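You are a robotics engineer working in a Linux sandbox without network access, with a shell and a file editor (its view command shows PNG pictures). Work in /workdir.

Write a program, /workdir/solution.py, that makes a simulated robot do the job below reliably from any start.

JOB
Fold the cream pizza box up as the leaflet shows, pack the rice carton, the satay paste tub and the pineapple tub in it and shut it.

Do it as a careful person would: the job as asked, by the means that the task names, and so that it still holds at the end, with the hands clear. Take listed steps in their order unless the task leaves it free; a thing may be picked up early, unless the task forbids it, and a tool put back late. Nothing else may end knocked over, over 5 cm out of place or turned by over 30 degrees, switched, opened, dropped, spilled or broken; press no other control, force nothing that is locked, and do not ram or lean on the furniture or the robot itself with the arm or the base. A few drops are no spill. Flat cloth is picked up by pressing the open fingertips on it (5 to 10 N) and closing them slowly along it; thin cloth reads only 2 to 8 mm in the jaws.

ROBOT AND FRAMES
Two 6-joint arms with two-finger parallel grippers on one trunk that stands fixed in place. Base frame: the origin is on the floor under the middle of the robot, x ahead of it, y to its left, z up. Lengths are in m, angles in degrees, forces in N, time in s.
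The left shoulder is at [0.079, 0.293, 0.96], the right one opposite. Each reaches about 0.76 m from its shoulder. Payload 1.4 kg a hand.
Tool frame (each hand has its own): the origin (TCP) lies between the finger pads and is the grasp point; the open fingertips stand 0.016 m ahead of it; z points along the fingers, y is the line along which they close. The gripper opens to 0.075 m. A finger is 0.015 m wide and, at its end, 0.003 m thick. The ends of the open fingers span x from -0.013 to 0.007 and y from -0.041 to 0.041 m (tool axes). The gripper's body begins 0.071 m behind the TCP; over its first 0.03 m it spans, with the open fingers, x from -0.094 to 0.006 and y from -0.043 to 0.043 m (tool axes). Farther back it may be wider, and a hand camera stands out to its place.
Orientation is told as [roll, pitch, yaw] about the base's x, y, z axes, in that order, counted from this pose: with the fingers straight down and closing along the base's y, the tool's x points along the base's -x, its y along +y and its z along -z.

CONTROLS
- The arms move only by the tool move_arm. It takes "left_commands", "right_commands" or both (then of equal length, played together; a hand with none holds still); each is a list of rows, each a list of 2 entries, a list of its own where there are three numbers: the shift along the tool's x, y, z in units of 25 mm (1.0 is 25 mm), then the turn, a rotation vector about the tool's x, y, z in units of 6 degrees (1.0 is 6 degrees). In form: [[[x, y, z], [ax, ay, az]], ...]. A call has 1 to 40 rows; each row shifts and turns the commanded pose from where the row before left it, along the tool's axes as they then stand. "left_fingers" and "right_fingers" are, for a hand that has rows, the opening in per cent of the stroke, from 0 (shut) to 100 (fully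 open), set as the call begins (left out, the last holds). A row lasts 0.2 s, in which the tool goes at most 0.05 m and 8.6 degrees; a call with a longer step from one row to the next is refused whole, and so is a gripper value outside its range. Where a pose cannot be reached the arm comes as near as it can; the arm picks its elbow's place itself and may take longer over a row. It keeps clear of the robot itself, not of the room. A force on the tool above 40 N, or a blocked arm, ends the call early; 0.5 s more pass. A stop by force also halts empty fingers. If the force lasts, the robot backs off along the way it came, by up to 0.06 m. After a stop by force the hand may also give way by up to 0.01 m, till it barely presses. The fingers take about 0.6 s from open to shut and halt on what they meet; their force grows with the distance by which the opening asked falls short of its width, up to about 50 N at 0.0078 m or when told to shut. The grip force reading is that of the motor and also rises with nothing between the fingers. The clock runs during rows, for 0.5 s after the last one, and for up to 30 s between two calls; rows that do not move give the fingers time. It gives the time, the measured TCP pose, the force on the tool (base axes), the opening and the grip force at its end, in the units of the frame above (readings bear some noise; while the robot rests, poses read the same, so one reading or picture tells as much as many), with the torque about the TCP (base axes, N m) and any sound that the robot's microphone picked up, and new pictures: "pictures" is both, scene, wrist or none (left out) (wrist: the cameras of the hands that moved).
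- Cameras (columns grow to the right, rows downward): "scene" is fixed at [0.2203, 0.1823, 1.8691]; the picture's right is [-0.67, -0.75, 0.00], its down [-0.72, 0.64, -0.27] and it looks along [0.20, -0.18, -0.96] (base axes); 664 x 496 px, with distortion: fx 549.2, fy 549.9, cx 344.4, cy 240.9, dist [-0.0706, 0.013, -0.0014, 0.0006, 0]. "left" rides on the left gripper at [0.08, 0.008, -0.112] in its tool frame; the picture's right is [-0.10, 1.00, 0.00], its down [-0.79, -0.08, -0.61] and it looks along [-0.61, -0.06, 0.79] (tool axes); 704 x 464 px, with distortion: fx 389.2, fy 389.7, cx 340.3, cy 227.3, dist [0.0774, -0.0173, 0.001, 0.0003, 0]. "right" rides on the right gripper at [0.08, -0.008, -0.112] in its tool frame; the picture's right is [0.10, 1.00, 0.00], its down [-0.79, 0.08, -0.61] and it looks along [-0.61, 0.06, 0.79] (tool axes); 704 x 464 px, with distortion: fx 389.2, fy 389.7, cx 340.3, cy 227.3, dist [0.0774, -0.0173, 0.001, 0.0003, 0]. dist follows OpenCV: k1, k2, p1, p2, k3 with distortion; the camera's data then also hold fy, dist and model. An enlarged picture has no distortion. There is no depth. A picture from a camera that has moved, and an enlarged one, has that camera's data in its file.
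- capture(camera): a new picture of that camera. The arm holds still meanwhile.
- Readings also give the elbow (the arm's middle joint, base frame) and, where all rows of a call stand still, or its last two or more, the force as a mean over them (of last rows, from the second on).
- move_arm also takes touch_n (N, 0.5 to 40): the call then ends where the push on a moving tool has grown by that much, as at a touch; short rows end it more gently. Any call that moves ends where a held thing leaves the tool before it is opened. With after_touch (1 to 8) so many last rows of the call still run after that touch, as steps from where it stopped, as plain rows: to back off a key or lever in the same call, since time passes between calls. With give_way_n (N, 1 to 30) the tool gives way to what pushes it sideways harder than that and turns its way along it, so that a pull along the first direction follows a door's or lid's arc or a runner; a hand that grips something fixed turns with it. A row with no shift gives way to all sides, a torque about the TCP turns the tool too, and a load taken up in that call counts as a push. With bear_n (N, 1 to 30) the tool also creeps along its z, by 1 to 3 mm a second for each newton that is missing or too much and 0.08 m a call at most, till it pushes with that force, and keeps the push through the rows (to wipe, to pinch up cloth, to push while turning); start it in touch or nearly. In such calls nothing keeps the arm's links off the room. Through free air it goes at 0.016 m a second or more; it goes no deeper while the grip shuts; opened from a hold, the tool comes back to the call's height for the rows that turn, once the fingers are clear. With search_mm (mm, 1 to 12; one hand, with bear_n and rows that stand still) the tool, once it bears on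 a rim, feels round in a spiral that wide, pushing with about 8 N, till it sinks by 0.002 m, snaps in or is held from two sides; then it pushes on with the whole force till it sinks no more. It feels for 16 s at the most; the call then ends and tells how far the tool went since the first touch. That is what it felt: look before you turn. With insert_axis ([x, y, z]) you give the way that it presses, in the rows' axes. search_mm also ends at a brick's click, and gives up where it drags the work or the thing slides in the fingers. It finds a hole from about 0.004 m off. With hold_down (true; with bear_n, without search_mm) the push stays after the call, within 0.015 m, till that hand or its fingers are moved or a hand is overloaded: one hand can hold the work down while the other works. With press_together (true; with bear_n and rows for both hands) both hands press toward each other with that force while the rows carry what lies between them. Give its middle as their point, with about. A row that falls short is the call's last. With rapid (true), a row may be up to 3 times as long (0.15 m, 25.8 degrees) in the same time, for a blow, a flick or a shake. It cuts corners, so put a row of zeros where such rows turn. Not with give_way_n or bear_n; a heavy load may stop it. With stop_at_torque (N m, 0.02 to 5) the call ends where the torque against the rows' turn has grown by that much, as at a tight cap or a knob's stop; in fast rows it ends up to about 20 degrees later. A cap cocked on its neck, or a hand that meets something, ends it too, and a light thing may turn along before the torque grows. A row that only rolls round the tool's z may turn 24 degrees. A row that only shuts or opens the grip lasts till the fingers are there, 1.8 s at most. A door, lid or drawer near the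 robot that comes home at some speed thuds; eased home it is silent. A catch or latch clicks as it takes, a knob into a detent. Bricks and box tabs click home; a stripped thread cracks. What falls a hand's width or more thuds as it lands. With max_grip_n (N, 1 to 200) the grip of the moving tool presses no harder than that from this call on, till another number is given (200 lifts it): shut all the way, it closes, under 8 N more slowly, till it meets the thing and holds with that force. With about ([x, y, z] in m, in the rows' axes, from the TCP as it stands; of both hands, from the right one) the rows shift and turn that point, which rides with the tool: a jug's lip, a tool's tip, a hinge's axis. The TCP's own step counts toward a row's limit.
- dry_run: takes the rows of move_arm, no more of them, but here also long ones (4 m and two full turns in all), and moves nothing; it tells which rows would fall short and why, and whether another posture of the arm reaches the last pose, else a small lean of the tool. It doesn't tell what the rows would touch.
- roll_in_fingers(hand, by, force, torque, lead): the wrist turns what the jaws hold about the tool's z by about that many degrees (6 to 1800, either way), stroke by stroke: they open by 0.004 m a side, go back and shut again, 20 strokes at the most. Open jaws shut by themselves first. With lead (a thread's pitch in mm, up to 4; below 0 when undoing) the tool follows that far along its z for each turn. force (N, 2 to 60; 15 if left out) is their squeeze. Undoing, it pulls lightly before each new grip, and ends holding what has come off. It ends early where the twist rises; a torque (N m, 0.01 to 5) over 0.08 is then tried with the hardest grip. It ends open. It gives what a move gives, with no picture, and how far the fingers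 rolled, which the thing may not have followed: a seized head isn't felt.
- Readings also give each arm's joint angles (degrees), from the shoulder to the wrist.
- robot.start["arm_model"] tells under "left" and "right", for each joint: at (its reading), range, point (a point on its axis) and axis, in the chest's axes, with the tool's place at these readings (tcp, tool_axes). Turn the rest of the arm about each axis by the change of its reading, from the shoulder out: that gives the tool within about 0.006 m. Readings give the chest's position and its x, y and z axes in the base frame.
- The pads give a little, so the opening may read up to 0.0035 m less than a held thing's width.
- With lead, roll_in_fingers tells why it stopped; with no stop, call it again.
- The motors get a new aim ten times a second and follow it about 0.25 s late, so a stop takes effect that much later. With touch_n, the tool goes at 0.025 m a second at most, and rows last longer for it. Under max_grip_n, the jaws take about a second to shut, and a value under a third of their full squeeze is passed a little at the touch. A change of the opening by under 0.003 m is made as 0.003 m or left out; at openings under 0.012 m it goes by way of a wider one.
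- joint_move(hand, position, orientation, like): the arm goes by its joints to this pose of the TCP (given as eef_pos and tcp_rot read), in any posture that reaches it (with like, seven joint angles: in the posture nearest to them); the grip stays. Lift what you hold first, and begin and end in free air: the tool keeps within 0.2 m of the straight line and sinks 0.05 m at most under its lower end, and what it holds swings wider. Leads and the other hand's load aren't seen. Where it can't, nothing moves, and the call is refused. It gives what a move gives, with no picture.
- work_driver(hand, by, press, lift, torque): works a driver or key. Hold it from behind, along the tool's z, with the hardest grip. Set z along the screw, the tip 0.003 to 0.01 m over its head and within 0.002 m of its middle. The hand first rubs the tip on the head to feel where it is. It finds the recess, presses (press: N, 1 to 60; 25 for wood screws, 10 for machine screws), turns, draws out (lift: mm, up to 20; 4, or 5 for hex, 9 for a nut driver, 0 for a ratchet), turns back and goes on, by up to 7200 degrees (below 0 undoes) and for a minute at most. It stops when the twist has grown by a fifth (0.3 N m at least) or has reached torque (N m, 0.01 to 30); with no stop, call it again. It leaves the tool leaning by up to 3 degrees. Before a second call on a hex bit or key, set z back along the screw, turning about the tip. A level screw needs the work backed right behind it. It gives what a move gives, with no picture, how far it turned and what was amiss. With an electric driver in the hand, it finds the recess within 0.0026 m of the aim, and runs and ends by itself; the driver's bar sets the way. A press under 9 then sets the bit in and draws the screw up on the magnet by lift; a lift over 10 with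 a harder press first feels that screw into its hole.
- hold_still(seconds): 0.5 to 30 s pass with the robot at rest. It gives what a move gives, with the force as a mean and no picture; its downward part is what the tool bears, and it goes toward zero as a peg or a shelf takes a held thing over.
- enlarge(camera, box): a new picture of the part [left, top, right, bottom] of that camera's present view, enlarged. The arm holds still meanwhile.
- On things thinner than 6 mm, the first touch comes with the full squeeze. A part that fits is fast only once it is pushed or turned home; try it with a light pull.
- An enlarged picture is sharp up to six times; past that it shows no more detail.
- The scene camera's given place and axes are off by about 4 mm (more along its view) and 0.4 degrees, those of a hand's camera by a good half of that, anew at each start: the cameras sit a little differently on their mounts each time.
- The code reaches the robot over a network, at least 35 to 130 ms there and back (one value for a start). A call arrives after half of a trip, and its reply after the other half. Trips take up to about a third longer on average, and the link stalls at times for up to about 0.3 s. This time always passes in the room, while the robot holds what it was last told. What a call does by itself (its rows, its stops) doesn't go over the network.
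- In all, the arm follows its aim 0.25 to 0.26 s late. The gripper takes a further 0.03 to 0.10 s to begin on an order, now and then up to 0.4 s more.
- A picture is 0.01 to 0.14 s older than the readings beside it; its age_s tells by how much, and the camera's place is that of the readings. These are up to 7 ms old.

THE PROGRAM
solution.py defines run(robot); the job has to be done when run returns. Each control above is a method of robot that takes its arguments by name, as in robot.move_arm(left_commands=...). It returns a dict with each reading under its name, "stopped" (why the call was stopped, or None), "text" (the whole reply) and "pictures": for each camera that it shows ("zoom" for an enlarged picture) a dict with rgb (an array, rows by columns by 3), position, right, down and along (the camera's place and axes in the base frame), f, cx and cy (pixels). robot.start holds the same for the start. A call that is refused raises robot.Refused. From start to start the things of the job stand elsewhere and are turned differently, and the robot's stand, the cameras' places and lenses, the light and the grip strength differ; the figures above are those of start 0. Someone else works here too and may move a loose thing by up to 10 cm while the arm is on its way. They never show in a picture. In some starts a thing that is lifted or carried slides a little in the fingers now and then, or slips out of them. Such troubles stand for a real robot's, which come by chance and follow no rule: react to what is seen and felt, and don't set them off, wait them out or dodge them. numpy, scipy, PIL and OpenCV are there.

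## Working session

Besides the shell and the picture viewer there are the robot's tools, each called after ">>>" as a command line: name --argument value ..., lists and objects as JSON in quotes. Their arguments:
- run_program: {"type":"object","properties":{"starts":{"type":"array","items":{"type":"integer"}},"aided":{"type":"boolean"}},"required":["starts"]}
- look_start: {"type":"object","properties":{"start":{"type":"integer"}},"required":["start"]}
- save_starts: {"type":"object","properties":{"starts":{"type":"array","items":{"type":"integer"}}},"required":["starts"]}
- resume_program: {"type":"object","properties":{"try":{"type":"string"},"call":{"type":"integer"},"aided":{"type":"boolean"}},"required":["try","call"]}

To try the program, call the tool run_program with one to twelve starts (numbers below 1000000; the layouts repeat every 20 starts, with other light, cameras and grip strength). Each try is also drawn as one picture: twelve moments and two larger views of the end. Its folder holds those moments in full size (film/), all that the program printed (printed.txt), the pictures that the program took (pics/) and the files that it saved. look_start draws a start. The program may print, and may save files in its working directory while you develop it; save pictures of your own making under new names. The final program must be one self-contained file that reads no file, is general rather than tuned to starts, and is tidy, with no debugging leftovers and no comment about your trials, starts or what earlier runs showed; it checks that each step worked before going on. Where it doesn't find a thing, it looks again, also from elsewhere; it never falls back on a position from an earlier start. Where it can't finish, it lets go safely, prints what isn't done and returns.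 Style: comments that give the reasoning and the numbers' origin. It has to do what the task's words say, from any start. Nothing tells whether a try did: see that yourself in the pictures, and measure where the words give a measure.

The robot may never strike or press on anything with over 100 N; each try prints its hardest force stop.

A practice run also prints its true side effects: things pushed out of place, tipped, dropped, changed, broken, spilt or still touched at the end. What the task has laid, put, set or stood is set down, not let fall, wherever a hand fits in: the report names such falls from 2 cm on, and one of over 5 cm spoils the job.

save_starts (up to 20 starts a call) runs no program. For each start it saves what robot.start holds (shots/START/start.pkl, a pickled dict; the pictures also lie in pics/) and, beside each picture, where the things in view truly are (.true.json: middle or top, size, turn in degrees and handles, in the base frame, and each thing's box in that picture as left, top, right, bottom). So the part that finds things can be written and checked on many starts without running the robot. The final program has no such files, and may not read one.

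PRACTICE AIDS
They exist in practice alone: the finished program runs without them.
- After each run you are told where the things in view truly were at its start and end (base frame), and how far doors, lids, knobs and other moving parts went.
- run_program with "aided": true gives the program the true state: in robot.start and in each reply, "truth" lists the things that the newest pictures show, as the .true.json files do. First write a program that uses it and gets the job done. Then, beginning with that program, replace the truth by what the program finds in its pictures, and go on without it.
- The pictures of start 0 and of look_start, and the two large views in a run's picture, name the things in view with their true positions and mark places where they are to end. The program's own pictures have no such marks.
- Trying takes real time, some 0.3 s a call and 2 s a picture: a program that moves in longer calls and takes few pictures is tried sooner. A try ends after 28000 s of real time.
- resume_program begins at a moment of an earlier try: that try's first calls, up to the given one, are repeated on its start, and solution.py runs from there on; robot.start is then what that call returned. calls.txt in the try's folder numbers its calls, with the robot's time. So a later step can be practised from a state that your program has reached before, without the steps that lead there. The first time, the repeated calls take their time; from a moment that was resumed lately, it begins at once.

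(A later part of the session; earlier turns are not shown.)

View /workdir/v/top.png

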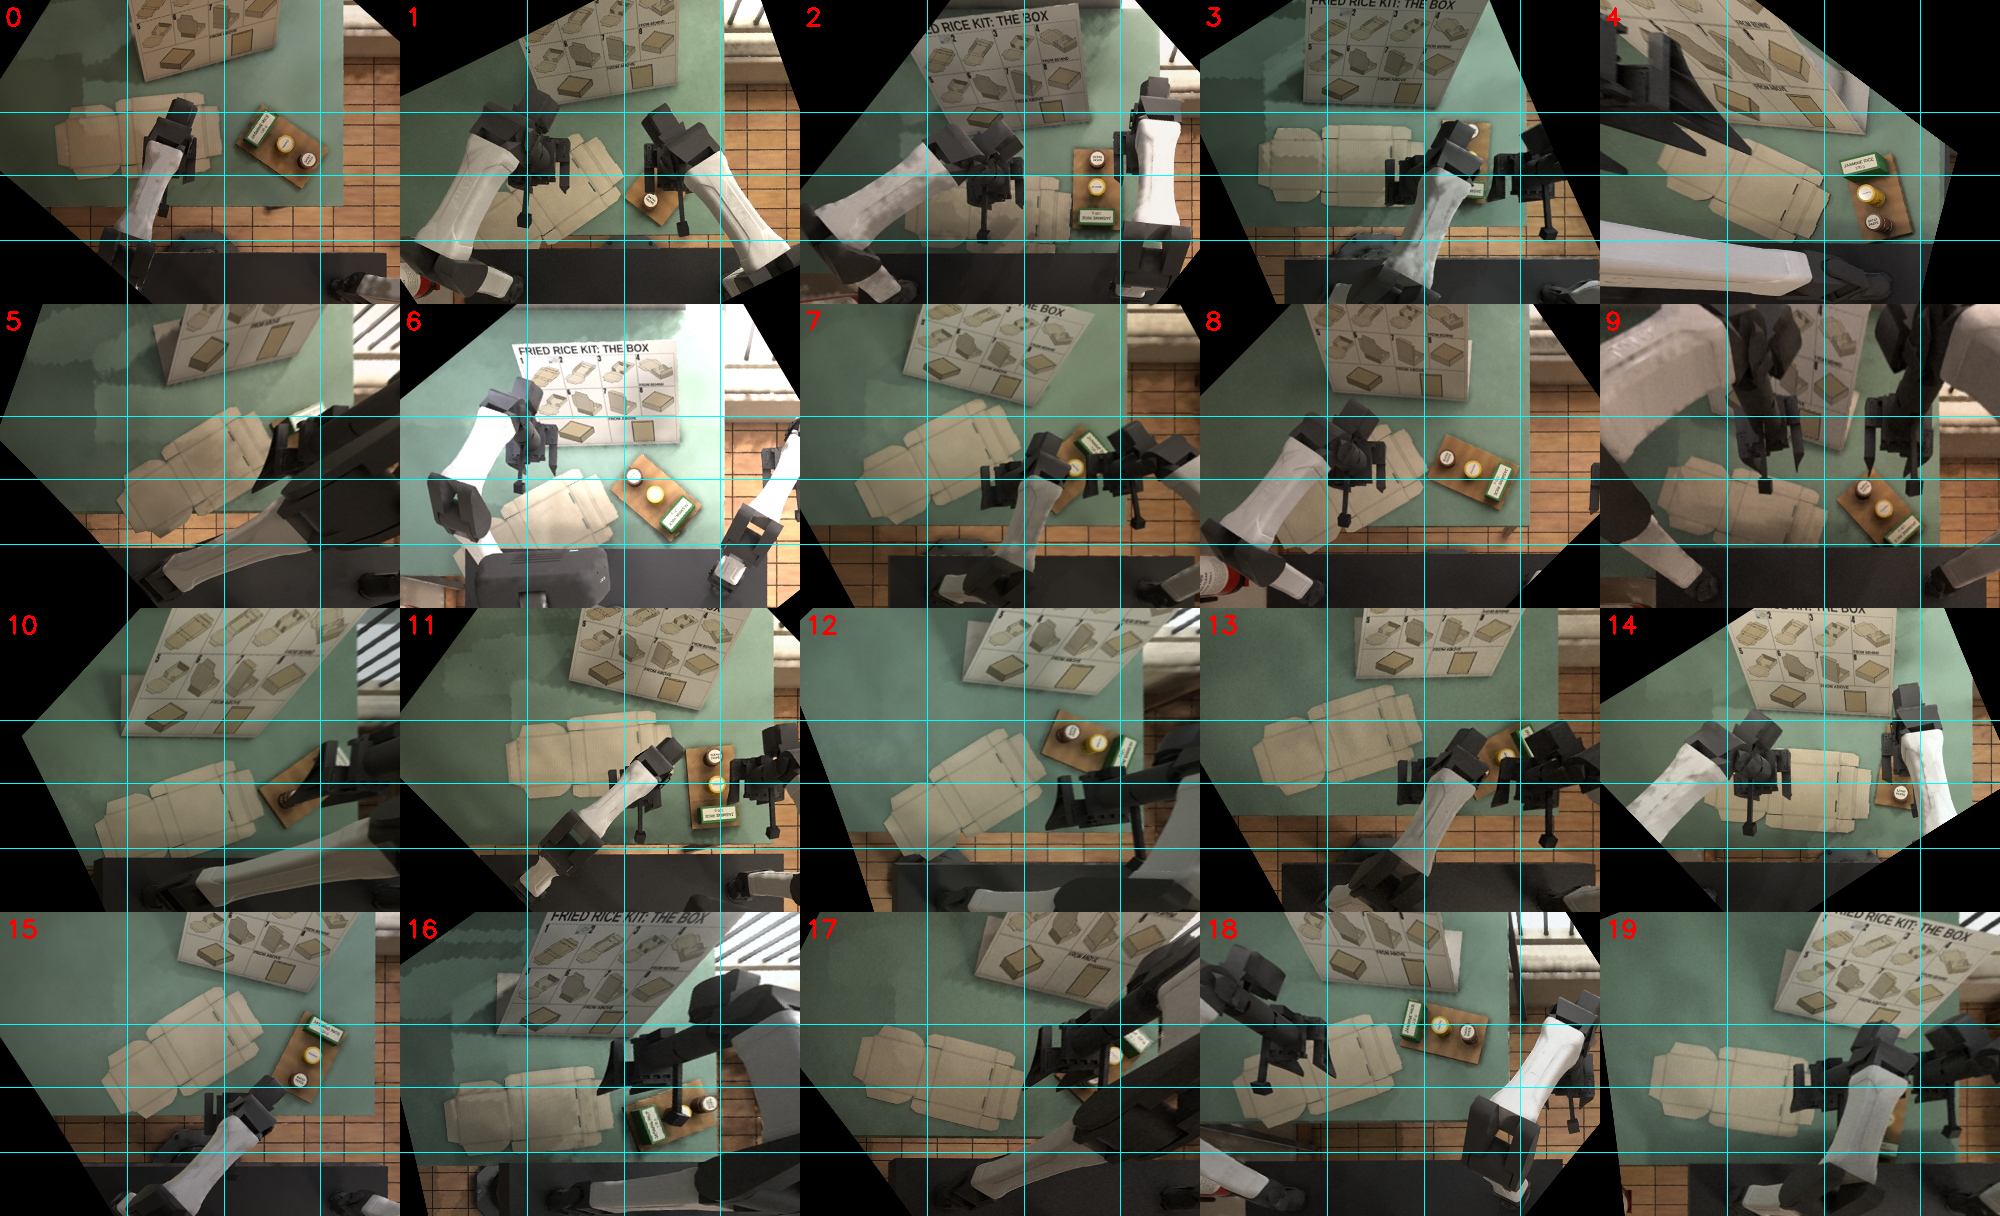

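```bash
cd /workdir; ls dev; wc -l dev/*.py
```

```text
L.py
arm.py
base.py
call
caps.pkl
caps.py
chk.py
dump.py
e1.py
e10.py
e11.py
e12.py
e13.py
e14.py
e15.py
e16.py
e17.py
e18.py
e19.py
e2.py
e20.py
e21.py
e22.py
e23.py
e24.py
e25.py
e3.py
e4.py
e5.py
e6.py
e7.py
e8.py
e9.py
exe.py
kin.py
lg
mk
model.py
mont.py
plan.py
pnp.py
rect.py
rect2.py
top.py
vk.py
    3 dev/L.py
   62 dev/arm.py
  101 dev/base.py
   10 dev/caps.py
   55 dev/chk.py
    7 dev/dump.py
   15 dev/e1.py
   15 dev/e10.py
   20 dev/e11.py
   17 dev/e12.py
   30 dev/e13.py
   23 dev/e14.py
   12 dev/e15.py
   23 dev/e16.py
   32 dev/e17.py
   32 dev/e18.py
    3 dev/e19.py
   28 dev/e2.py
    6 dev/e20.py
    4 dev/e21.py
    5 dev/e22.py
    5 dev/e23.py
    5 dev/e24.py
    3 dev/e25.py
   36 dev/e3.py
   19 dev/e4.py
   19 dev/e5.py
   21 dev/e6.py
   18 dev/e7.py
   27 dev/e8.py
   17 dev/e9.py
   93 dev/exe.py
   42 dev/kin.py
   52 dev/model.py
   11 dev/mont.py
  157 dev/plan.py
   49 dev/pnp.py
   21 dev/rect.py
   21 dev/rect2.py
   12 dev/top.py
   86 dev/vk.py
 1217 total
```

```bash
cd /workdir; cat dev/base.py dev/kin.py dev/vk.py
```

```text
import numpy as np, cv2, pickle
from scipy.spatial.transform import Rotation as Rot
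np.set_printoptions(precision=4,suppress=True,linewidth=200)
R0=np.diag([-1.,1,-1])
def rpy(r,p,y): return Rot.from_euler('xyz',[r,p,y],degrees=True).as_matrix()@R0
def to_rpy(R): return Rot.from_matrix(R@R0).as_euler('xyz',degrees=True)
def rv(axis,deg): 
    a=np.array(axis,float); return Rot.from_rotvec(a/np.linalg.norm(a)*np.radians(deg)).as_matrix()
def ang(A,B): return np.degrees(Rot.from_matrix(A.T@B).magnitude())
A=np.array
import builtins
def print(*a):
    with open('log.txt','a') as f: builtins.print(*a,file=f)
class Bot:
    def __init__(s,robot,cmd=None):
        s.r=robot; s.last=robot.start; s.n=0; s.T={}
        s.cmd=cmd or {h:s.pose(h) for h in ('left','right')}
        s.note(robot.start)
    def note(s,r):
        t=r.get('truth')
        if t:
            if isinstance(t,dict): t=t['things']
            s.new=[]
            for x in t:
                n=x['name'].replace('cream pizza ','');n=n.replace('box ','') if n!='box' else n
                s.T[n]=x; s.new.append(n)
    def extra(s):
        for l in s.last['text'].split('\n'):
            if not l.startswith(('t:','left_','right_','chest','left joints allow','right joints allow')): print('   >>',l)
    def pose(s,h): return A(s.last[h+'_eef_pos']),rpy(*s.last[h+'_tcp_rot'])
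    def rows(s,h,way):
        p,R=s.cmd[h]; out=[]
        for q,Q in way:
            out.append([list(R.T@(q-p)/0.025),list(np.degrees(Rot.from_matrix(R.T@Q).as_rotvec())/6)]); p,R=q,Q
        return out
    def line(s,a,b,step=0.03,dang=7,n=None):
        (p,R),(q,Q)=a,b
        n=n or max(1,int(np.ceil(max(np.linalg.norm(q-p)/step,ang(R,Q)/dang))))
        w=Rot.from_matrix(R.T@Q).as_rotvec()
        return [(p+(q-p)*k/n,R@Rot.from_rotvec(w*k/n).as_matrix()) for k in range(1,n+1)]
    def play(s,ways,fingers={},**kw):
        if len(ways)==1:
            for h,w in ways.items(): ways={h:[x for a,c in zip([s.cmd[h]]+w,w) for x in s.line(a,c,0.048,8.3)]}
        n=max(len(w) for w in ways.values())
        ways={h:w+[w[-1]]*(n-len(w)) for h,w in ways.items()}
        for i in range(0,n,40):
            a={h+'_commands':s.rows(h,w[i:i+40]) for h,w in ways.items()}
            for h,f in fingers.items(): a[h+'_fingers']=f
            k=dict(kw)
            if i+40<n: k.pop('pictures',None)
            s.last=s.r.move_arm(**a,**k); s.note(s.last); s.extra()
            for h,w in ways.items(): s.cmd[h]=w[i:i+40][-1]
            with open('data.pkl','ab') as fo: pickle.dump((dict(s.cmd),{k:v for k,v in s.last.items() if k not in ('pictures','truth','text')}),fo)
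            if s.last['stopped']:
                print('STOP',s.last['stopped'])
                for h in ways: s.cmd[h]=s.pose(h)
                break
        return s.last
    def go(s,h,p,R=None,f=None,step=0.03,**kw):
        R=s.cmd[h][1] if R is None else R
        return s.play({h:s.line(s.cmd[h],(A(p,float),R),step)},{} if f is None else {h:f},**kw)
    def show(s,h,tag=''):
        p,R=s.pose(h); c,C=s.cmd[h]
        print(tag,h,'t',s.last['t'],'pos',p,'err mm',np.round((p-c)*1000,1),'rot',np.round(np.degrees(Rot.from_matrix(R@C.T).as_rotvec()),1),'F',s.last[h+'_ft_force'],'gap',s.last[h+'_finger_gap'])
    def save(s,name,pic):
        cv2.imwrite(name+'.png',pic['rgb'][...,::-1]); pickle.dump(pic,open(name+'.pkl','wb'))
    def snap(s,cam,name=None):
        r=s.r.capture(camera=cam); s.note(r); pic=r['pictures'][cam]
        if name: s.save(name,pic)
        return pic
    def zoom(s,P,rad,name=None,cam='scene'):
        c=s.r.start['pictures'][cam] if cam=='scene' and 'scene' in s.r.start['pictures'] else s.snap(cam)
        uv=project(c,A([P],float))[0]; d=np.linalg.norm(A(P)-c['position']); w=rad*c['f']/d; H,W=c['rgb'].shape[:2]
        b=[max(0,uv[0]-w*W/H),max(0,uv[1]-w),min(W,uv[0]+w*W/H),min(H,uv[1]+w)]
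        r=s.r.enlarge(camera=cam,box=[int(x) for x in b]); s.note(r); pic=r['pictures']['zoom']
        if name: s.save(name,pic)
        return pic
    def crop(s,cam,box,name):
        r=s.r.enlarge(camera=cam,box=box); s.note(r); s.save(name,r['pictures']['zoom'])
    def angles(s,tag=''):
        b=s.T['box']
        print(tag,'box',b['centre'],b['yaw'],b['tilt'],' '.join(f"{''.join(w[0] for w in k.split()).upper()}={v['now']:.0f}" for k,v in s.T.items() if 'now' in v and k in s.new and abs(v['now'])>0.6),'| unseen',','.join(''.join(w[0] for w in k.split()).upper() for k,v in s.T.items() if ('now' in v or k=='box') and k not in s.new))
def project(c,P):
    X=(P-c['position'])@A([c['right'],c['down'],c['along']]).T
    x,y=X[...,0]/X[...,2],X[...,1]/X[...,2]
    if 'dist' in c:
        k1,k2,p1,p2,k3=c['dist']; r=x*x+y*y; g=1+k1*r+k2*r*r+k3*r**3
        x,y=x*g+2*p1*x*y+p2*(r+2*x*x),y*g+p1*(r+2*y*y)+2*p2*x*y
    return np.stack([c['f']*x+c['cx'],c.get('fy',c['f'])*y+c['cy']],-1)
def unit(v): v=A(v,float); return v/np.linalg.norm(v)
def tool(z,xh):
    z=unit(z); x=unit(A(xh,float)-z*(z@A(xh,float))); return np.stack([x,np.cross(z,x),z],1)
UP=A([0,0,1.])
class Frame:
    def __init__(s,c,yaw):
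        s.c=A([c[0],c[1],0.74]); s.R=rv(UP,yaw); s.ex,s.ey=s.R[:,0],s.R[:,1]; s.yaw=yaw
    def P(s,x,y,z=0): return s.c+s.R@A([x,y,z])/1000
    def inv(s,p): return np.round(s.R.T@(p-s.c)*1000,1)
def sind(a): return np.sin(np.radians(a))
def cosd(a): return np.cos(np.radians(a))
def at(P,R,tip): return P-R@A(tip)
def fk_model(m,q):
    """Frames by the start's arm model; returns TCP, R (base frame, chest at z .96)."""
    R=np.eye(3); t=np.zeros(3)
    for i in range(7):
        ax=A(m['axis'][i])
        if not ax.any(): continue
        Q=rv(ax,q[i]-m['at'][i]); p=A(m['point'][i])
        t=t+R@(p-Q@p); R=R@Q
    return R@A(m['tcp'])+t+A([0,0,.96]),R@A(m['tool_axes']).T
L1,L2,L3,L4,OFF=0.264,0.2522,0.074,0.1665,0.0437
def ik(h,p,R):
    """joint angles (6) as the robot reads them, margin (deg, m), and link points"""
    sg=1 if h=='left' else -1
    B=A([0.06,0.3*sg,0.96]); W=p-OFF*R[:,0]-L4*R[:,2]
    az=np.arctan2(W[1]-B[1],W[0]-B[0]); r=A([np.cos(az),np.sin(az),0]); n=A([-r[1],r[0],0]); z=R[:,2]
    side=np.arcsin(np.clip(z@n,-1,1)); pit=np.arctan2(z@r,-z[2])   # pit: 0 down, + outward
    u=np.sin(pit)*r+A([0,0,-np.cos(pit)]); a5=np.cos(pit)*r+A([0,0,np.sin(pit)])
    J4=W-L3*u; S=B+0.02*r; d=J4-S; dr,dz=d@r,d[2]; D=np.hypot(dr,dz)
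    reach=L1+L2-D; Dc=min(D,L1+L2-1e-6)
    al=np.arccos(np.clip((L1*L1+Dc*Dc-L2*L2)/(2*L1*Dc),-1,1)); q2=np.pi/2-np.arctan2(dz,dr)-al
    E=S+L1*(np.sin(q2)*r+A([0,0,np.cos(q2)])); f=J4-E; fa=np.arctan2(f@r,f[2])
    q3=np.degrees(fa-q2)+13.76; q4=180-np.degrees(pit)-np.degrees(q2)-q3
    q6=np.degrees(np.arctan2(np.cross(-a5,R[:,0])@(-z),-a5@R[:,0]))
    q=A([-sg*np.degrees(az),np.degrees(q2),q3,q4,90+sg*np.degrees(side),sg*q6])
    lo=A([-148,-88,2,-88,2,-118]); hi=A([173,118,175,88,178,118])
    return q,min((q-lo).min(),(hi-q).min()),reach,(S,E,J4,W)
def fk(h,q):
    """TCP pose and Jacobian (about the TCP) for six joint readings."""
    sg=1 if h=='left' else -1
    B=A([0.06,0.3*sg,0.96]); az=-sg*q[0]; r=A([cosd(az),sind(az),0]); n=A([-r[1],r[0],0])
    S=B+0.02*r; E=S+L1*(sind(q[1])*r+cosd(q[1])*UP); fa=q[1]+q[2]-13.76
    J4=E+L2*(sind(fa)*r+cosd(fa)*UP); pit=180-q[1]-q[2]-q[3]
    u=sind(pit)*r-cosd(pit)*UP; a5=cosd(pit)*r+sind(pit)*UP; W=J4+L3*u
    side=sg*(q[4]-90); z=cosd(side)*u+sind(side)*n
    x=rv(-z,sg*q[5])@(-a5); R=np.stack([x,np.cross(z,x),z],1); p=W+OFF*x+L4*z
    J=A([np.r_[np.cross(a,p-o),a] for a,o in ((-sg*UP,B),(n,S),(n,E),(n,J4),(sg*a5,W),(-sg*z,W))]).T
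    return p,R,J
KQ=A([80,80,80,10,10,10.])
def pushing(h,p,R,f,at=(0,0,0)):
    """command that makes the tool, resting at (p,R), push with f at the tool point at"""
    q=ik(h,p,R)[0]; J=fk(h,q)[2]
    return fk(h,q+np.degrees(J.T@np.r_[f,np.cross(R@A(at),f)]/KQ))[:2]
# vectorised kinematics, clearance
def dot(a,b): return (a*b).sum(-1)
def col(a): return A(a)[...,None]
def mv(R,v): return np.einsum('...ij,...j->...i',R,A(v,float))
SG={'left':1,'right':-1}; OTHER={'left':'right','right':'left'}
QLO,QHI=A([-148,-88,2,-88,2,-118]),A([173,118,175,88,178,118])
def vik(h,p,R):
    sg=SG[h]; B=A([0.06,0.3*sg,0.96]); x,z=R[...,0],R[...,2]; W=p-OFF*x-L4*z
    az=np.arctan2(W[...,1]-B[1],W[...,0]-B[0]); r=np.stack([np.cos(az),np.sin(az),0*az],-1); n=np.cross(UP,r)
    side=np.arcsin(np.clip(dot(z,n),-1,1)); pit=np.arctan2(dot(z,r),-z[...,2])
    u=col(np.sin(pit))*r-col(np.cos(pit))*UP; a5=col(np.cos(pit))*r+col(np.sin(pit))*UP
    d=W-L3*u-B-0.02*r; dr,dz=dot(d,r),d[...,2]; D=np.hypot(dr,dz); reach=L1+L2-D; D=np.minimum(D,L1+L2-1e-6)
    al=np.arccos(np.clip((L1*L1+D*D-L2*L2)/(2*L1*D),-1,1)); q2=np.pi/2-np.arctan2(dz,dr)-al
    fa=np.arctan2(dr-L1*np.sin(q2),dz-L1*np.cos(q2))%(2*np.pi); q3=fa-q2+np.radians(13.76)
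    q6=np.arctan2(dot(np.cross(a5,x),z),-dot(a5,x))
    q=np.degrees(np.stack([-sg*az,q2,q3,np.pi-pit-q2-q3,np.pi/2+sg*side,sg*q6],-1))
    return q,np.minimum(np.minimum(q-QLO,QHI-q).min(-1),reach*400)
def vfk(h,q):
    """link frames [(origin, axes)] x4 and the Jacobian"""
    sg=SG[h]; B=A([0.06,0.3*sg,0.96]); q=A(q,float); az=-sg*q[...,0]; r=np.stack([cosd(az),sind(az),0*az],-1); n=np.cross(UP,r)
    way=lambda a:col(sind(a))*r+col(cosd(a))*UP
    S=B+0.02*r; E=S+L1*way(q[...,1]); f=way(q[...,1]+q[...,2]-13.76); J4=E+L2*f
    u=way(q[...,1:4].sum(-1)); a5=np.cross(u,n); W=J4+L3*u
    side=sg*(q[...,4]-90); z=col(cosd(side))*u+col(sind(side))*n; t=sg*q[...,5]
    x=-col(cosd(t))*a5+col(sind(t))*np.cross(z,a5); p=W+OFF*x+L4*z
    fr=lambda x,z:np.stack([x,np.cross(z,x),z],-1)
    J=np.stack([np.concatenate([np.cross(a,p-o),a+0*p],-1) for a,o in ((-sg*UP,B),(n,S),(n,E),(n,J4),(sg*a5,W),(-sg*z,W))],-1)
    return [(J4,fr(np.cross(n,f),f)),(W,fr(-a5,u)),(W,fr(-a5,z)),(p,fr(x,z))],J
def loaded(h,q,f,tip):
    L,J=vfk(h,q); f=A(f,float)+0*L[3][0]
    return q+np.degrees(np.einsum('...ij,...i->...j',J,np.concatenate([f,np.cross(mv(L[3][1],tip),f)],-1))/KQ)
CAPS=[(0,0,[-35,-35,-250],[-15,7,-35],35),(0,0,[0,-9,9],[-5,11,7],39),(1,0,[-5,21,-54],[-15,-9,-24],28),(1,0,[-72,0,-1],[8,0,-2],33),(2,0,[0,0,0],[0,0,60],30),
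 (3,0,[-91,-46,-83],[-91,46,-83],3),(3,0,[-44,-44,-96],[-44,44,-96],3),(3,0,[-4,-45,-77],[-4,45,-77],3),(3,0,[-91,-46,-83],[-4,-45,-77],3),(3,0,[-91,46,-83],[-4,45,-77],3),(3,0,[-21,0,-134],[79,0,-118],6),(3,0,[86,0,-110],[97,0,-124],12)]
for s in (-1,1): CAPS+=[(3,s,[8,2*s,18],[-3,16*s,-48],2),(3,s,[-3,4*s,14],[-88,11*s,-48],2),(3,s,[13,29*s,-43],[-96,24*s,-53],2),(3,s,[0,3*s,14],[-96,24*s,-53],2),(3,s,[5,3*s,14],[10,27*s,-45],2)]
_CL=A([c[0] for c in CAPS]); _CS=A([c[1] for c in CAPS]); _CP=A([[c[2],c[3]] for c in CAPS])/1000.; _CR=A([c[4] for c in CAPS])/1000.
def vcaps(h,q,g):
    L,_=vfk(h,q); O=np.stack([l[0] for l in L],-2)[...,_CL,:]; Q=np.stack([l[1] for l in L],-3)[...,_CL,:,:]; P=_CP.copy(); P[:,:,1]+=(_CS*g/2)[:,None]
    return (np.einsum('...cij,ckj->...cki',Q,P)+O[...,None,:]).astype(np.float32)
def segdist(a0,a1,b0,b1):
    d1,d2,r=a1-a0,b1-b0,a0-b0
    a,e,f,c,b=dot(d1,d1)+1e-12,dot(d2,d2)+1e-12,dot(d2,r),dot(d1,r),dot(d1,d2)
    s=np.clip((b*f-c*e)/(a*e-b*b+1e-14),0,1); t=np.clip((b*s+f)/e,0,1); s=np.clip((b*t-c)/a,0,1)
    return np.linalg.norm(r+d1*s[...,None]-d2*t[...,None],axis=-1)
def vapart(a,b):
    return (segdist(a[...,:,None,0,:],a[...,:,None,1,:],b[...,None,:,0,:],b[...,None,:,1,:])-_CR[:,None]-_CR[None]).min((-1,-2))
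def hands(F,leans,towards,spins):
    g=A([(l,t,s) for l in leans for t in (towards if l else towards[:1]) for s in spins],float)
    d=lambda a:np.stack([cosd(a),sind(a),0*a],-1)@F.R.T; c=d(g[:,2])
    return g,Rot.from_rotvec(np.cross(UP,d(g[:,1]))*col(g[:,0]),degrees=True).as_matrix()@np.stack([c,np.cross(-UP,c),-UP+0*c],-1)
LOWPTS=A([(-94,y,-36) for y in (-24,24)]+[(7,y,-48) for y in (-26,26)]+[(x,y,-60) for x in (-94,6) for y in (-43,43)]+[(100,y,z) for y in (-21,21) for z in (-105,-135)])/1000
def pick_holder(h,P,N,ways,gap,F,want=.02,verbose=True,pts=None):
    """orientation for a finger that presses at P with N while the other hand goes along ways"""
    g,R=hands(F,(0,10,20,30,40,50),range(0,360,20),range(0,360,20)); p=P-mv(R,[0,0,.016]); q,m=vik(h,p,R)
    ok=(m>6)&((p[:,2,None]+R[:,2]@LOWPTS.T).min(1)>.755)
    g,R,p,q=g[ok],R[ok],p[ok],q[ok]; qc=loaded(h,q,[0,0,-N],[0,0,.016]); off=np.linalg.norm(vfk(h,qc)[0][3][0]-p,axis=1)
    o=OTHER[h]; qs=[]
    for w in ways:
        qw,mw=vik(o,w[0],w[1]); qs.append(qw)
        if len(w)>2: qs.append(loaded(o,qw,w[2],w[3]))
    cw=vcaps(o,A(qs),gap); best=None
    for i in np.argsort(off):
        if np.minimum(qc[i]-QLO,QHI-qc[i]).min()<2 or body_gap(h,vcaps(h,A([q[i],qc[i]]),0)).min()<0: continue
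        if pts is not None and hand_gap(p[i],R[i],0,pts)<.006: continue
        d=vapart(vcaps(h,A([q[i],qc[i]]),0)[:,None],cw[None]).min()
        if best is None or d>best[0]: best=d,i
        if d>want: break
    d,i=best
    if verbose: print('holder',g[i],'clear',round(d*1000),'off',round(off[i]*1000))
    return R[i]
def body_gap(h,C):
    P=C[...,3:,:,:]; r=_CR[3:,None]
    plate=np.hypot(np.maximum(P[...,0]-.163,0),np.maximum(P[...,2]-.865,0))-r
    post=np.hypot(np.maximum(np.hypot(P[...,0]-.06,abs(P[...,1])-.3)-.125,0),np.maximum(P[...,2]-1.0,0))-r
    return np.minimum(plate,post).min((-1,-2))
from scipy.spatial import ConvexHull
def _planes(v):
    e=ConvexHull(A(v,float)/1000).equations; return np.unique(e.round(6),axis=0).astype(np.float32)
def _box(x,y,z): return [(a,b,c) for a in x for b in y for c in z]
FINGER=[(6,0,16),(-6,0,16),(6,3,16),(-6,3,16),(7,0,-52),(7,25,-52),(-94,0,-35),(-94,0,-52),(-94,20,-35),(-94,25,-52)]
_FING=_planes(FINGER); _REST=[_planes(_box((-94,6),(-43,43),(-55,-101))),_planes(_box((-76,-12),(-32,32),(-101,-200))),_planes(_box((68,102),(-22,22),(-100,-138))),_planes(_box((-20,70),(-9,9),(-114,-142)))]
def hand_gap(p,R,gap,pts,skip=None):
    """least distance of the points to the hand, for each pose"""
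    X=np.einsum('...ji,...mj->...mi',R,pts-p[...,None,:]).astype(np.float32); d=lambda E,X:(X@E[:,:3].T+E[:,3]).max(-1)
    Y=X.copy(); Y[...,1]=abs(Y[...,1])-gap/2; f=d(_FING,Y)
    if skip is not None: f=np.where(np.linalg.norm(X-A(skip[0],np.float32),axis=-1)<skip[1],1,f)
    return np.min([f]+[d(E,X) for E in _REST],0).min(-1)
```

```bash
cd /workdir; cat dev/model.py dev/pnp.py dev/arm.py
```

```text
TH=3.0
def _sym(half): return half+[(-x,y) for x,y in half[::-1]]
def _panels():
    X,Y=A([1.,0,0]),A([0,1.,0]); P={}
    P['base']=(None,None,None,_sym([(81.5,-86.5),(81.5,86.5)]))
    P['front']=('base',(0,-86.5),-X,_sym([(83,-131.7),(83,-92),(81.5,-86.5)]))
    P['top']=('front',(0,-131.5),-X,_sym([(78.7,-138.5),(78.7,-131.5)]))
    P['inner']=('top',(0,-138.5),-X,_sym([(28,-181.5),(30,-184.5),(60,-184.5),(62,-181.5),(75.8,-181.5),(78.7,-138.5)]))
    P['back']=('base',(0,86.5),X,_sym([(81.5,86.5),(81.5,131.7)]))
    P['lid']=('back',(0,131.5),X,_sym([(77.5,131.5),(77.5,294.6)]))
    P['flap']=('lid',(0,294.6),X,_sym([(72,294.6),(60.5,331)]))
    for s,n in ((-1,'-'),(1,'+')):
        m=lambda pts:[(s*x,y) for x,y in pts][::s]
        P['side'+n]=('base',(s*81.5,0),-s*Y,m([(81.5,-83.5),(126.3,-83.5),(126.3,83.5),(81.5,83.5)]))
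        P['fear'+n]=('side'+n,(s*104,-83.3),-X,m([(84.5,-142),(115,-142),(124.7,-122),(124.7,-83.5),(84.5,-83.5)]))
        P['bear'+n]=('side'+n,(s*104,83.3),X,m([(84.5,83.5),(124.7,83.5),(124.7,115.5),(115,135.3),(84.5,135.3)]))
        P['wing'+n]=('lid',(s*77,213),-s*Y,m([(77,138),(84.5,139.3),(92,144.3),(99,152.5),(106.5,164.3),(113.7,178.7),(113.7,273),(77,286.7)]))
    return P
PANELS=_panels()
TRUE={'front':'front wall','top':'wall top','inner':'inner wall','back':'back wall','lid':'lid','flap':'lid flap','side-':'left side','side+':'right side','fear-':'left front ear','fear+':'right front ear','bear-':'left back ear','bear+':'right back ear','wing-':'left lid wing','wing+':'right lid wing'}
def posed(angles):
    """panel -> (R,t): flat blank coordinates (mm) into the box frame"""
    T={}
    for n,(par,piv,ax,_) in PANELS.items():
        if par is None: T[n]=(np.eye(3),np.zeros(3)); continue
        R,t=T[par]; Q=rv(ax,angles.get(n,0.)); p=A([*piv,TH/2]); T[n]=(R@Q,t+R@(p-Q@p))
    return T
def _inside(poly,q):
    x,y=q[...,0],q[...,1]; c=np.zeros(x.shape,bool)
    for (x0,y0),(x1,y1) in zip(poly,poly[1:]+poly[:1]):
        if y0!=y1: c^=((y0>y)!=(y1>y))&(x<x0+(y-y0)*(x1-x0)/(y1-y0))
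    return c
def outline(step=4.,clear=5.):
    """points on the blank's free edges: panel, flat xy, outward normal"""
    out=[]
    for n,(_,_,_,poly) in PANELS.items():
        for a,b in zip(poly,poly[1:]+poly[:1]):
            a,b=A(a,float),A(b,float); L=np.linalg.norm(b-a)
            if L<6: continue
            t=(b-a)/L; nn=A([t[1],-t[0]]); k=int((L-3)/step)+1
            for s in (np.arange(k)+.5)/k*(L-3)+1.5:
                q=a+t*s
                if not any(_inside(P[3],A([q+nn*d for d in (1,clear/2,clear)])).any() for P in PANELS.values()): out.append((n,q,nn))
    return [o[0] for o in out],A([o[1] for o in out]),A([o[2] for o in out])
def _grid(poly,step=8.):
    v=A(poly,float); lo,hi=v.min(0),v.max(0)
    g=np.stack(np.meshgrid(np.arange(lo[0]+step/2,hi[0],step),np.arange(lo[1]+step/2,hi[1],step)),-1).reshape(-1,2)
    e=[a+(b-a)*t for a,b in zip(v,np.roll(v,-1,0)) for t in np.linspace(0,1,int(np.linalg.norm(b-a)/4)+1,endpoint=False)]
    q=np.r_[g[_inside(poly,g)],e]; return np.c_[q,np.full(len(q),TH/2)]
GRID={n:_grid(P[3]) for n,P in PANELS.items()}
def cloud(F,angles,names=None):
    return F.c+np.vstack([GRID[n]@Q.T+t for n,(Q,t) in posed(angles).items() if names is None or n in names])@F.R.T/1000
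from scipy.optimize import least_squares
from scipy.ndimage import map_coordinates
def cam_of(pic): return A(pic['position'],float),Rot.from_matrix(A([pic['right'],pic['down'],pic['along']]).T).as_matrix()
def proj(pic,cam,P):
    c=dict(pic); c['position']=cam[0]; c['right'],c['down'],c['along']=cam[1].T
    return project(c,P)
def redness(pic):
    im=cv2.GaussianBlur(pic['rgb'].astype(np.float32),(0,0),0.8)+2
    return np.log(im[...,0]/im[...,1]),im
OUT=outline()
def fit_flat(pic,F,cam,verbose=None):
    rg,im=redness(pic); H,W=rg.shape
    g=(rg<-0.03)&(rg>-0.32)&(im[...,1]>40)&(np.log(im[...,2]/im[...,1])<-0.04)
    tab=np.median(rg[g]); card=tab+0.245
    e=im[...,0]-np.exp(tab)*im[...,1]
    bright=np.median(im[...,1][abs(rg-card)<0.05])
    _,q,nn=OUT; P=lambda q,z:F.c+np.c_[q,z*np.ones(len(q))]@F.R.T/1000
    face=np.einsum('ij,ij->i',np.c_[nn,0*nn[:,0]]@F.R.T,cam[0]-P(q,0))>0
    X=P(q,np.where(face,1.2,TH)); X2=P(q+np.c_[-nn[:,1],nn[:,0]],np.where(face,1.2,TH)); Xo=P(q+nn,np.where(face,1.2,TH))
    piv=F.c
    def move(x): Q=Rot.from_rotvec(x[:3]).as_matrix(); return cam[0]+x[3:],Q@cam[1]
    x=np.zeros(6)
    for rng,sc in ((60,15),(40,8),(25,4),(12,2),(6,1),(4,.6),(4,.5)):
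        c=move(x); u=proj(pic,c,X); t=proj(pic,c,X2)-u; n=np.c_[t[:,1],-t[:,0]]; n/=np.linalg.norm(n,axis=1)[:,None]; n*=np.sign(np.einsum('ij,ij->i',n,proj(pic,c,Xo)-u))[:,None]
        D=(X-c[0])@c[1]; ok=(D[:,2]>0.03)&(np.hypot(D[:,0],D[:,1])<1.3*D[:,2])&(u[:,0]>4)&(u[:,0]<W-5)&(u[:,1]>4)&(u[:,1]<H-5)
        s=np.arange(-rng-5,rng+5.1,.5); pts=u[ok,None]+n[ok,None]*s[None,:,None]; co=[pts[...,1],pts[...,0]]
        R_=map_coordinates(rg,co,order=1,cval=9); E=map_coordinates(e,co,order=1); G=map_coordinates(im[...,1],co,order=1)
        k=8; good=(abs(R_[:,:-2*k]-card)<0.09)&(abs(R_[:,2*k:]-tab)<0.09)&(G[:,:-2*k]>0.45*bright)&(G[:,2*k:]>0.15*bright)
        gr=(E[:,k-2:-k-2]-E[:,k+2:-k+2])*good; sm=s[k:-k]
        j=np.argmax(gr*np.exp(-(sm/rng)**2),1); ii=np.arange(len(j)); hit=gr[ii,j]>0.03*bright
        w=np.clip(E[:,k-2:-k-2]-E[:,k+2:-k+2],0,None)**2*(abs(sm[None]-sm[j][:,None])<=1.6); d=(w*sm).sum(1)/(w.sum(1)+1e-9)
        idx=np.where(ok)[0][hit]; m=u[idx]+n[idx]*d[hit,None]
        if len(idx)<20: return None
        f=lambda x:np.r_[np.einsum('ij,ij->i',proj(pic,move(x),X[idx])-m,n[idx]),sc*x[:3]/0.05,sc*x[3:]/0.01]
        r=least_squares(f,x,loss='cauchy',f_scale=sc,x_scale=0.01); x=r.x
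    res=r.fun[:-6]; cov=np.linalg.inv(r.jac.T@r.jac)*0.5**2
    if verbose:
        v=pic['rgb'][...,::-1].copy()
        for a in proj(pic,move(x),X)[ok]: cv2.circle(v,tuple(int(z) for z in a),1,(255,0,0),-1)
        for a,z in zip(m,res): cv2.circle(v,tuple(int(z) for z in a),1,(0,255,0) if abs(z)<1 else (0,0,255),-1)
        cv2.imwrite(verbose,v)
    return move(x),(abs(res)<1).sum(),len(res),np.median(abs(res)),np.sqrt(np.diag(cov)),(idx,res,m,n[idx],X[idx])
def true_frame(things):
    T={t['name'].replace('cream pizza box ',''):t for t in things}; S=[];D=[]
    C={'cream pizza box':(0,0),'left side':(-104,0),'right side':(104,0),'front wall':(0,-109),'back wall':(0,109),'lid':(0,213),'lid flap':(0,313),'inner wall':(0,-160.7),'wall top':(0,-135),'left back ear':(-104,108.8),'right back ear':(104,108.8),'left front ear':(-104,-111.8),'right front ear':(104,-111.8)}
    for k,v in C.items():
        if k in T: S.append(v); D.append(T[k]['centre'][:2])
    S=A(S)/1000;D=A(D); s=S-S.mean(0); d=D-D.mean(0); a=np.arctan2((s[:,0]*d[:,1]-s[:,1]*d[:,0]).sum(),(s*d).sum())
    return Frame(D.mean(0)-rv(UP,np.degrees(a))[:2,:2]@S.mean(0),np.degrees(a))
CAL={14:{'left':([-0.29,-0.62,-0.09,0.74,0.5,1.82],[0,.17,-.07,1.33,.51,-.23],[4.34,-2.08,-1.1,-.08,-.03,.04]),
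         'right':([0.37,0.08,-0.09,0.06,1.18,-0.71],[0,.1,-.14,.77,.63,0],[-0.02,-0.29,0.18,.04,-.29,0])},
     10:{'left':([1.49,-3.29,4.1,-2.52,1.44,-0.1],[0,.54,-.99,1.68,-.09,-.06],[-2.76,.17,1.06,.19,-.03,0]),
         'right':([.09,-1.92,1.25,-1.15,.76,4.07],[0,.24,.15,.34,.52,-.06],[-1.57,.86,.4,-.24,-.39,0])}}
class CBot(Bot):
    """Bot in true coordinates."""
    def __init__(s,robot,cal):
        super().__init__(robot); s.cal={h:[A(x,float) for x in v] for h,v in cal.items()}
        s.trim={h:np.zeros(6) for h in cal}; s.want={h:s.true(h) for h in cal}
    def dq(s,h,q):
        p,R,J=fk(h,q); G=J.T@np.r_[0,0,-10,np.cross(R@A([-.044,0,-.1]),[0,0,-10])]
        return s.cal[h][0]+s.cal[h][1]*G
    def q(s,h): return ik(h,*s.pose(h))[0]
    def true(s,h):
        q=s.q(h); return fk(h,q+s.dq(h,q))[:2]
    def aim(s,h,p,R,f=(0,0,0),tip=(0,0,0)):
        q,m,reach,_=ik(h,p,R)
        if m<0 or reach<0: print('!! unreachable',h,q.round(0),round(reach,3))
        J=fk(h,q)[2]; f=A(f,float)
        return fk(h,q-s.dq(h,q)+s.trim[h]+np.degrees(J.T@np.r_[f,np.cross(R@A(tip,float),f)]/KQ))[:2]
    def move(s,h,way,f=None,step=0.03,hold=0,**kw):
        """way: list of (p,R[,force,tip])"""
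        if isinstance(way,tuple): way=[way]
        cmds=[]; a=s.cmd[h]
        for w in way:
            c=s.aim(h,*w); cmds+=s.line(a,c,step); a=c
        s.want[h]=way[-1][:2]
        r=s.play({h:cmds+[cmds[-1]]*hold},{} if f is None else {h:f},**kw)
        if r['stopped'] and 'left the tool' in r['stopped']: return s.move(h,way[-1],f,step,hold,**kw)
        if 'other arm' in r['text'] or r['stopped'] and 'touch_n' not in kw: raise SystemError('short')
        return r
    def settle(s,h,n=2,tol=0.0007,**kw):
        for k in range(n):
            p,R=s.want[h]; t,T=s.true(h)
            if np.linalg.norm(p-t)<tol and ang(R,T)<0.5: break
            s.trim[h]=np.clip(s.trim[h]+0.8*(ik(h,p,R)[0]-ik(h,t,T)[0]),-1.5,1.5); s.move(h,(p,R),**kw)
    def servo(s,h,way,tip,tol=.003,n=3,fmax=14,each=None,gain=.8,**kw):
        off=ik(h,*s.cmd[h])[0]+s.dq(h,s.q(h))-ik(h,*s.true(h))[0]
        for i,(p,R) in enumerate(w[:2] for w in way):
            q=ik(h,p,R)[0]
            for k in range(n):
                s.play({h:s.line(s.cmd[h],fk(h,q-s.dq(h,q)+off)[:2],.02)},**kw)
                if s.last['stopped'] or 'out of reach' in s.last['text']: raise SystemError('short')
                t,T=s.true(h); e=np.linalg.norm(t+T@A(tip)-p-R@A(tip))
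                new=off+gain*(q-ik(h,t,T)[0]); f=np.linalg.lstsq(fk(h,q)[2].T,KQ*np.radians(new),rcond=None)[0][:3]
                off=new*min(1,fmax/np.linalg.norm(f))
                if e<tol: break
            if each: each(i,k)
    def tips(s,h,F,tag=''):
        p,R=s.true(h); g=s.last[h+'_finger_gap']
        print(tag,h[0],'t',s.last['t'],F.inv(p+R@A([0,-g/2,.016])),F.inv(p+R@A([0,g/2,.016])) if g>.002 else '','F',(F.R.T@A(s.last[h+'_ft_force'])).round(0),*(('gap',g,s.last[h+'_grip_force']) if .001<g<.03 else ()))
def things(r): return r['truth']['things'] if isinstance(r['truth'],dict) else r['truth']
def hand(F,lean,toward,spin):
    d=F.R@A([cosd(toward),sind(toward),0]); c=F.R@A([cosd(spin),sind(spin),0])
    return rv(np.cross(UP,d),lean)@tool(-UP,c)
T0=[0,0,.016]
def hold(b,h,P,R,N,side=(0,0,0)):
    H=lambda z,n:(at(P+UP*z,R,T0),R,-UP*n+A(side)*n/N,T0)
    b.move(h,H(.06,0),0); b.move(h,H(.009,0)); b.settle(h); b.move(h,[H(0,0),H(0,5)],step=.004); b.move(h,H(0,N),step=.01)
def rep(b,F,n,*names):
    for h,p in b.last.get('pictures',{}).items(): b.save(h[0]+n,p)
    bx=b.T['box']; print('  ##',n,' '.join(f"{k}={b.T[TRUE[k]]['now']}{'' if TRUE[k] in b.new else '?'}" for k in names),'box',F.inv(A(bx['centre'])),bx['yaw'],bx['tilt'])
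```

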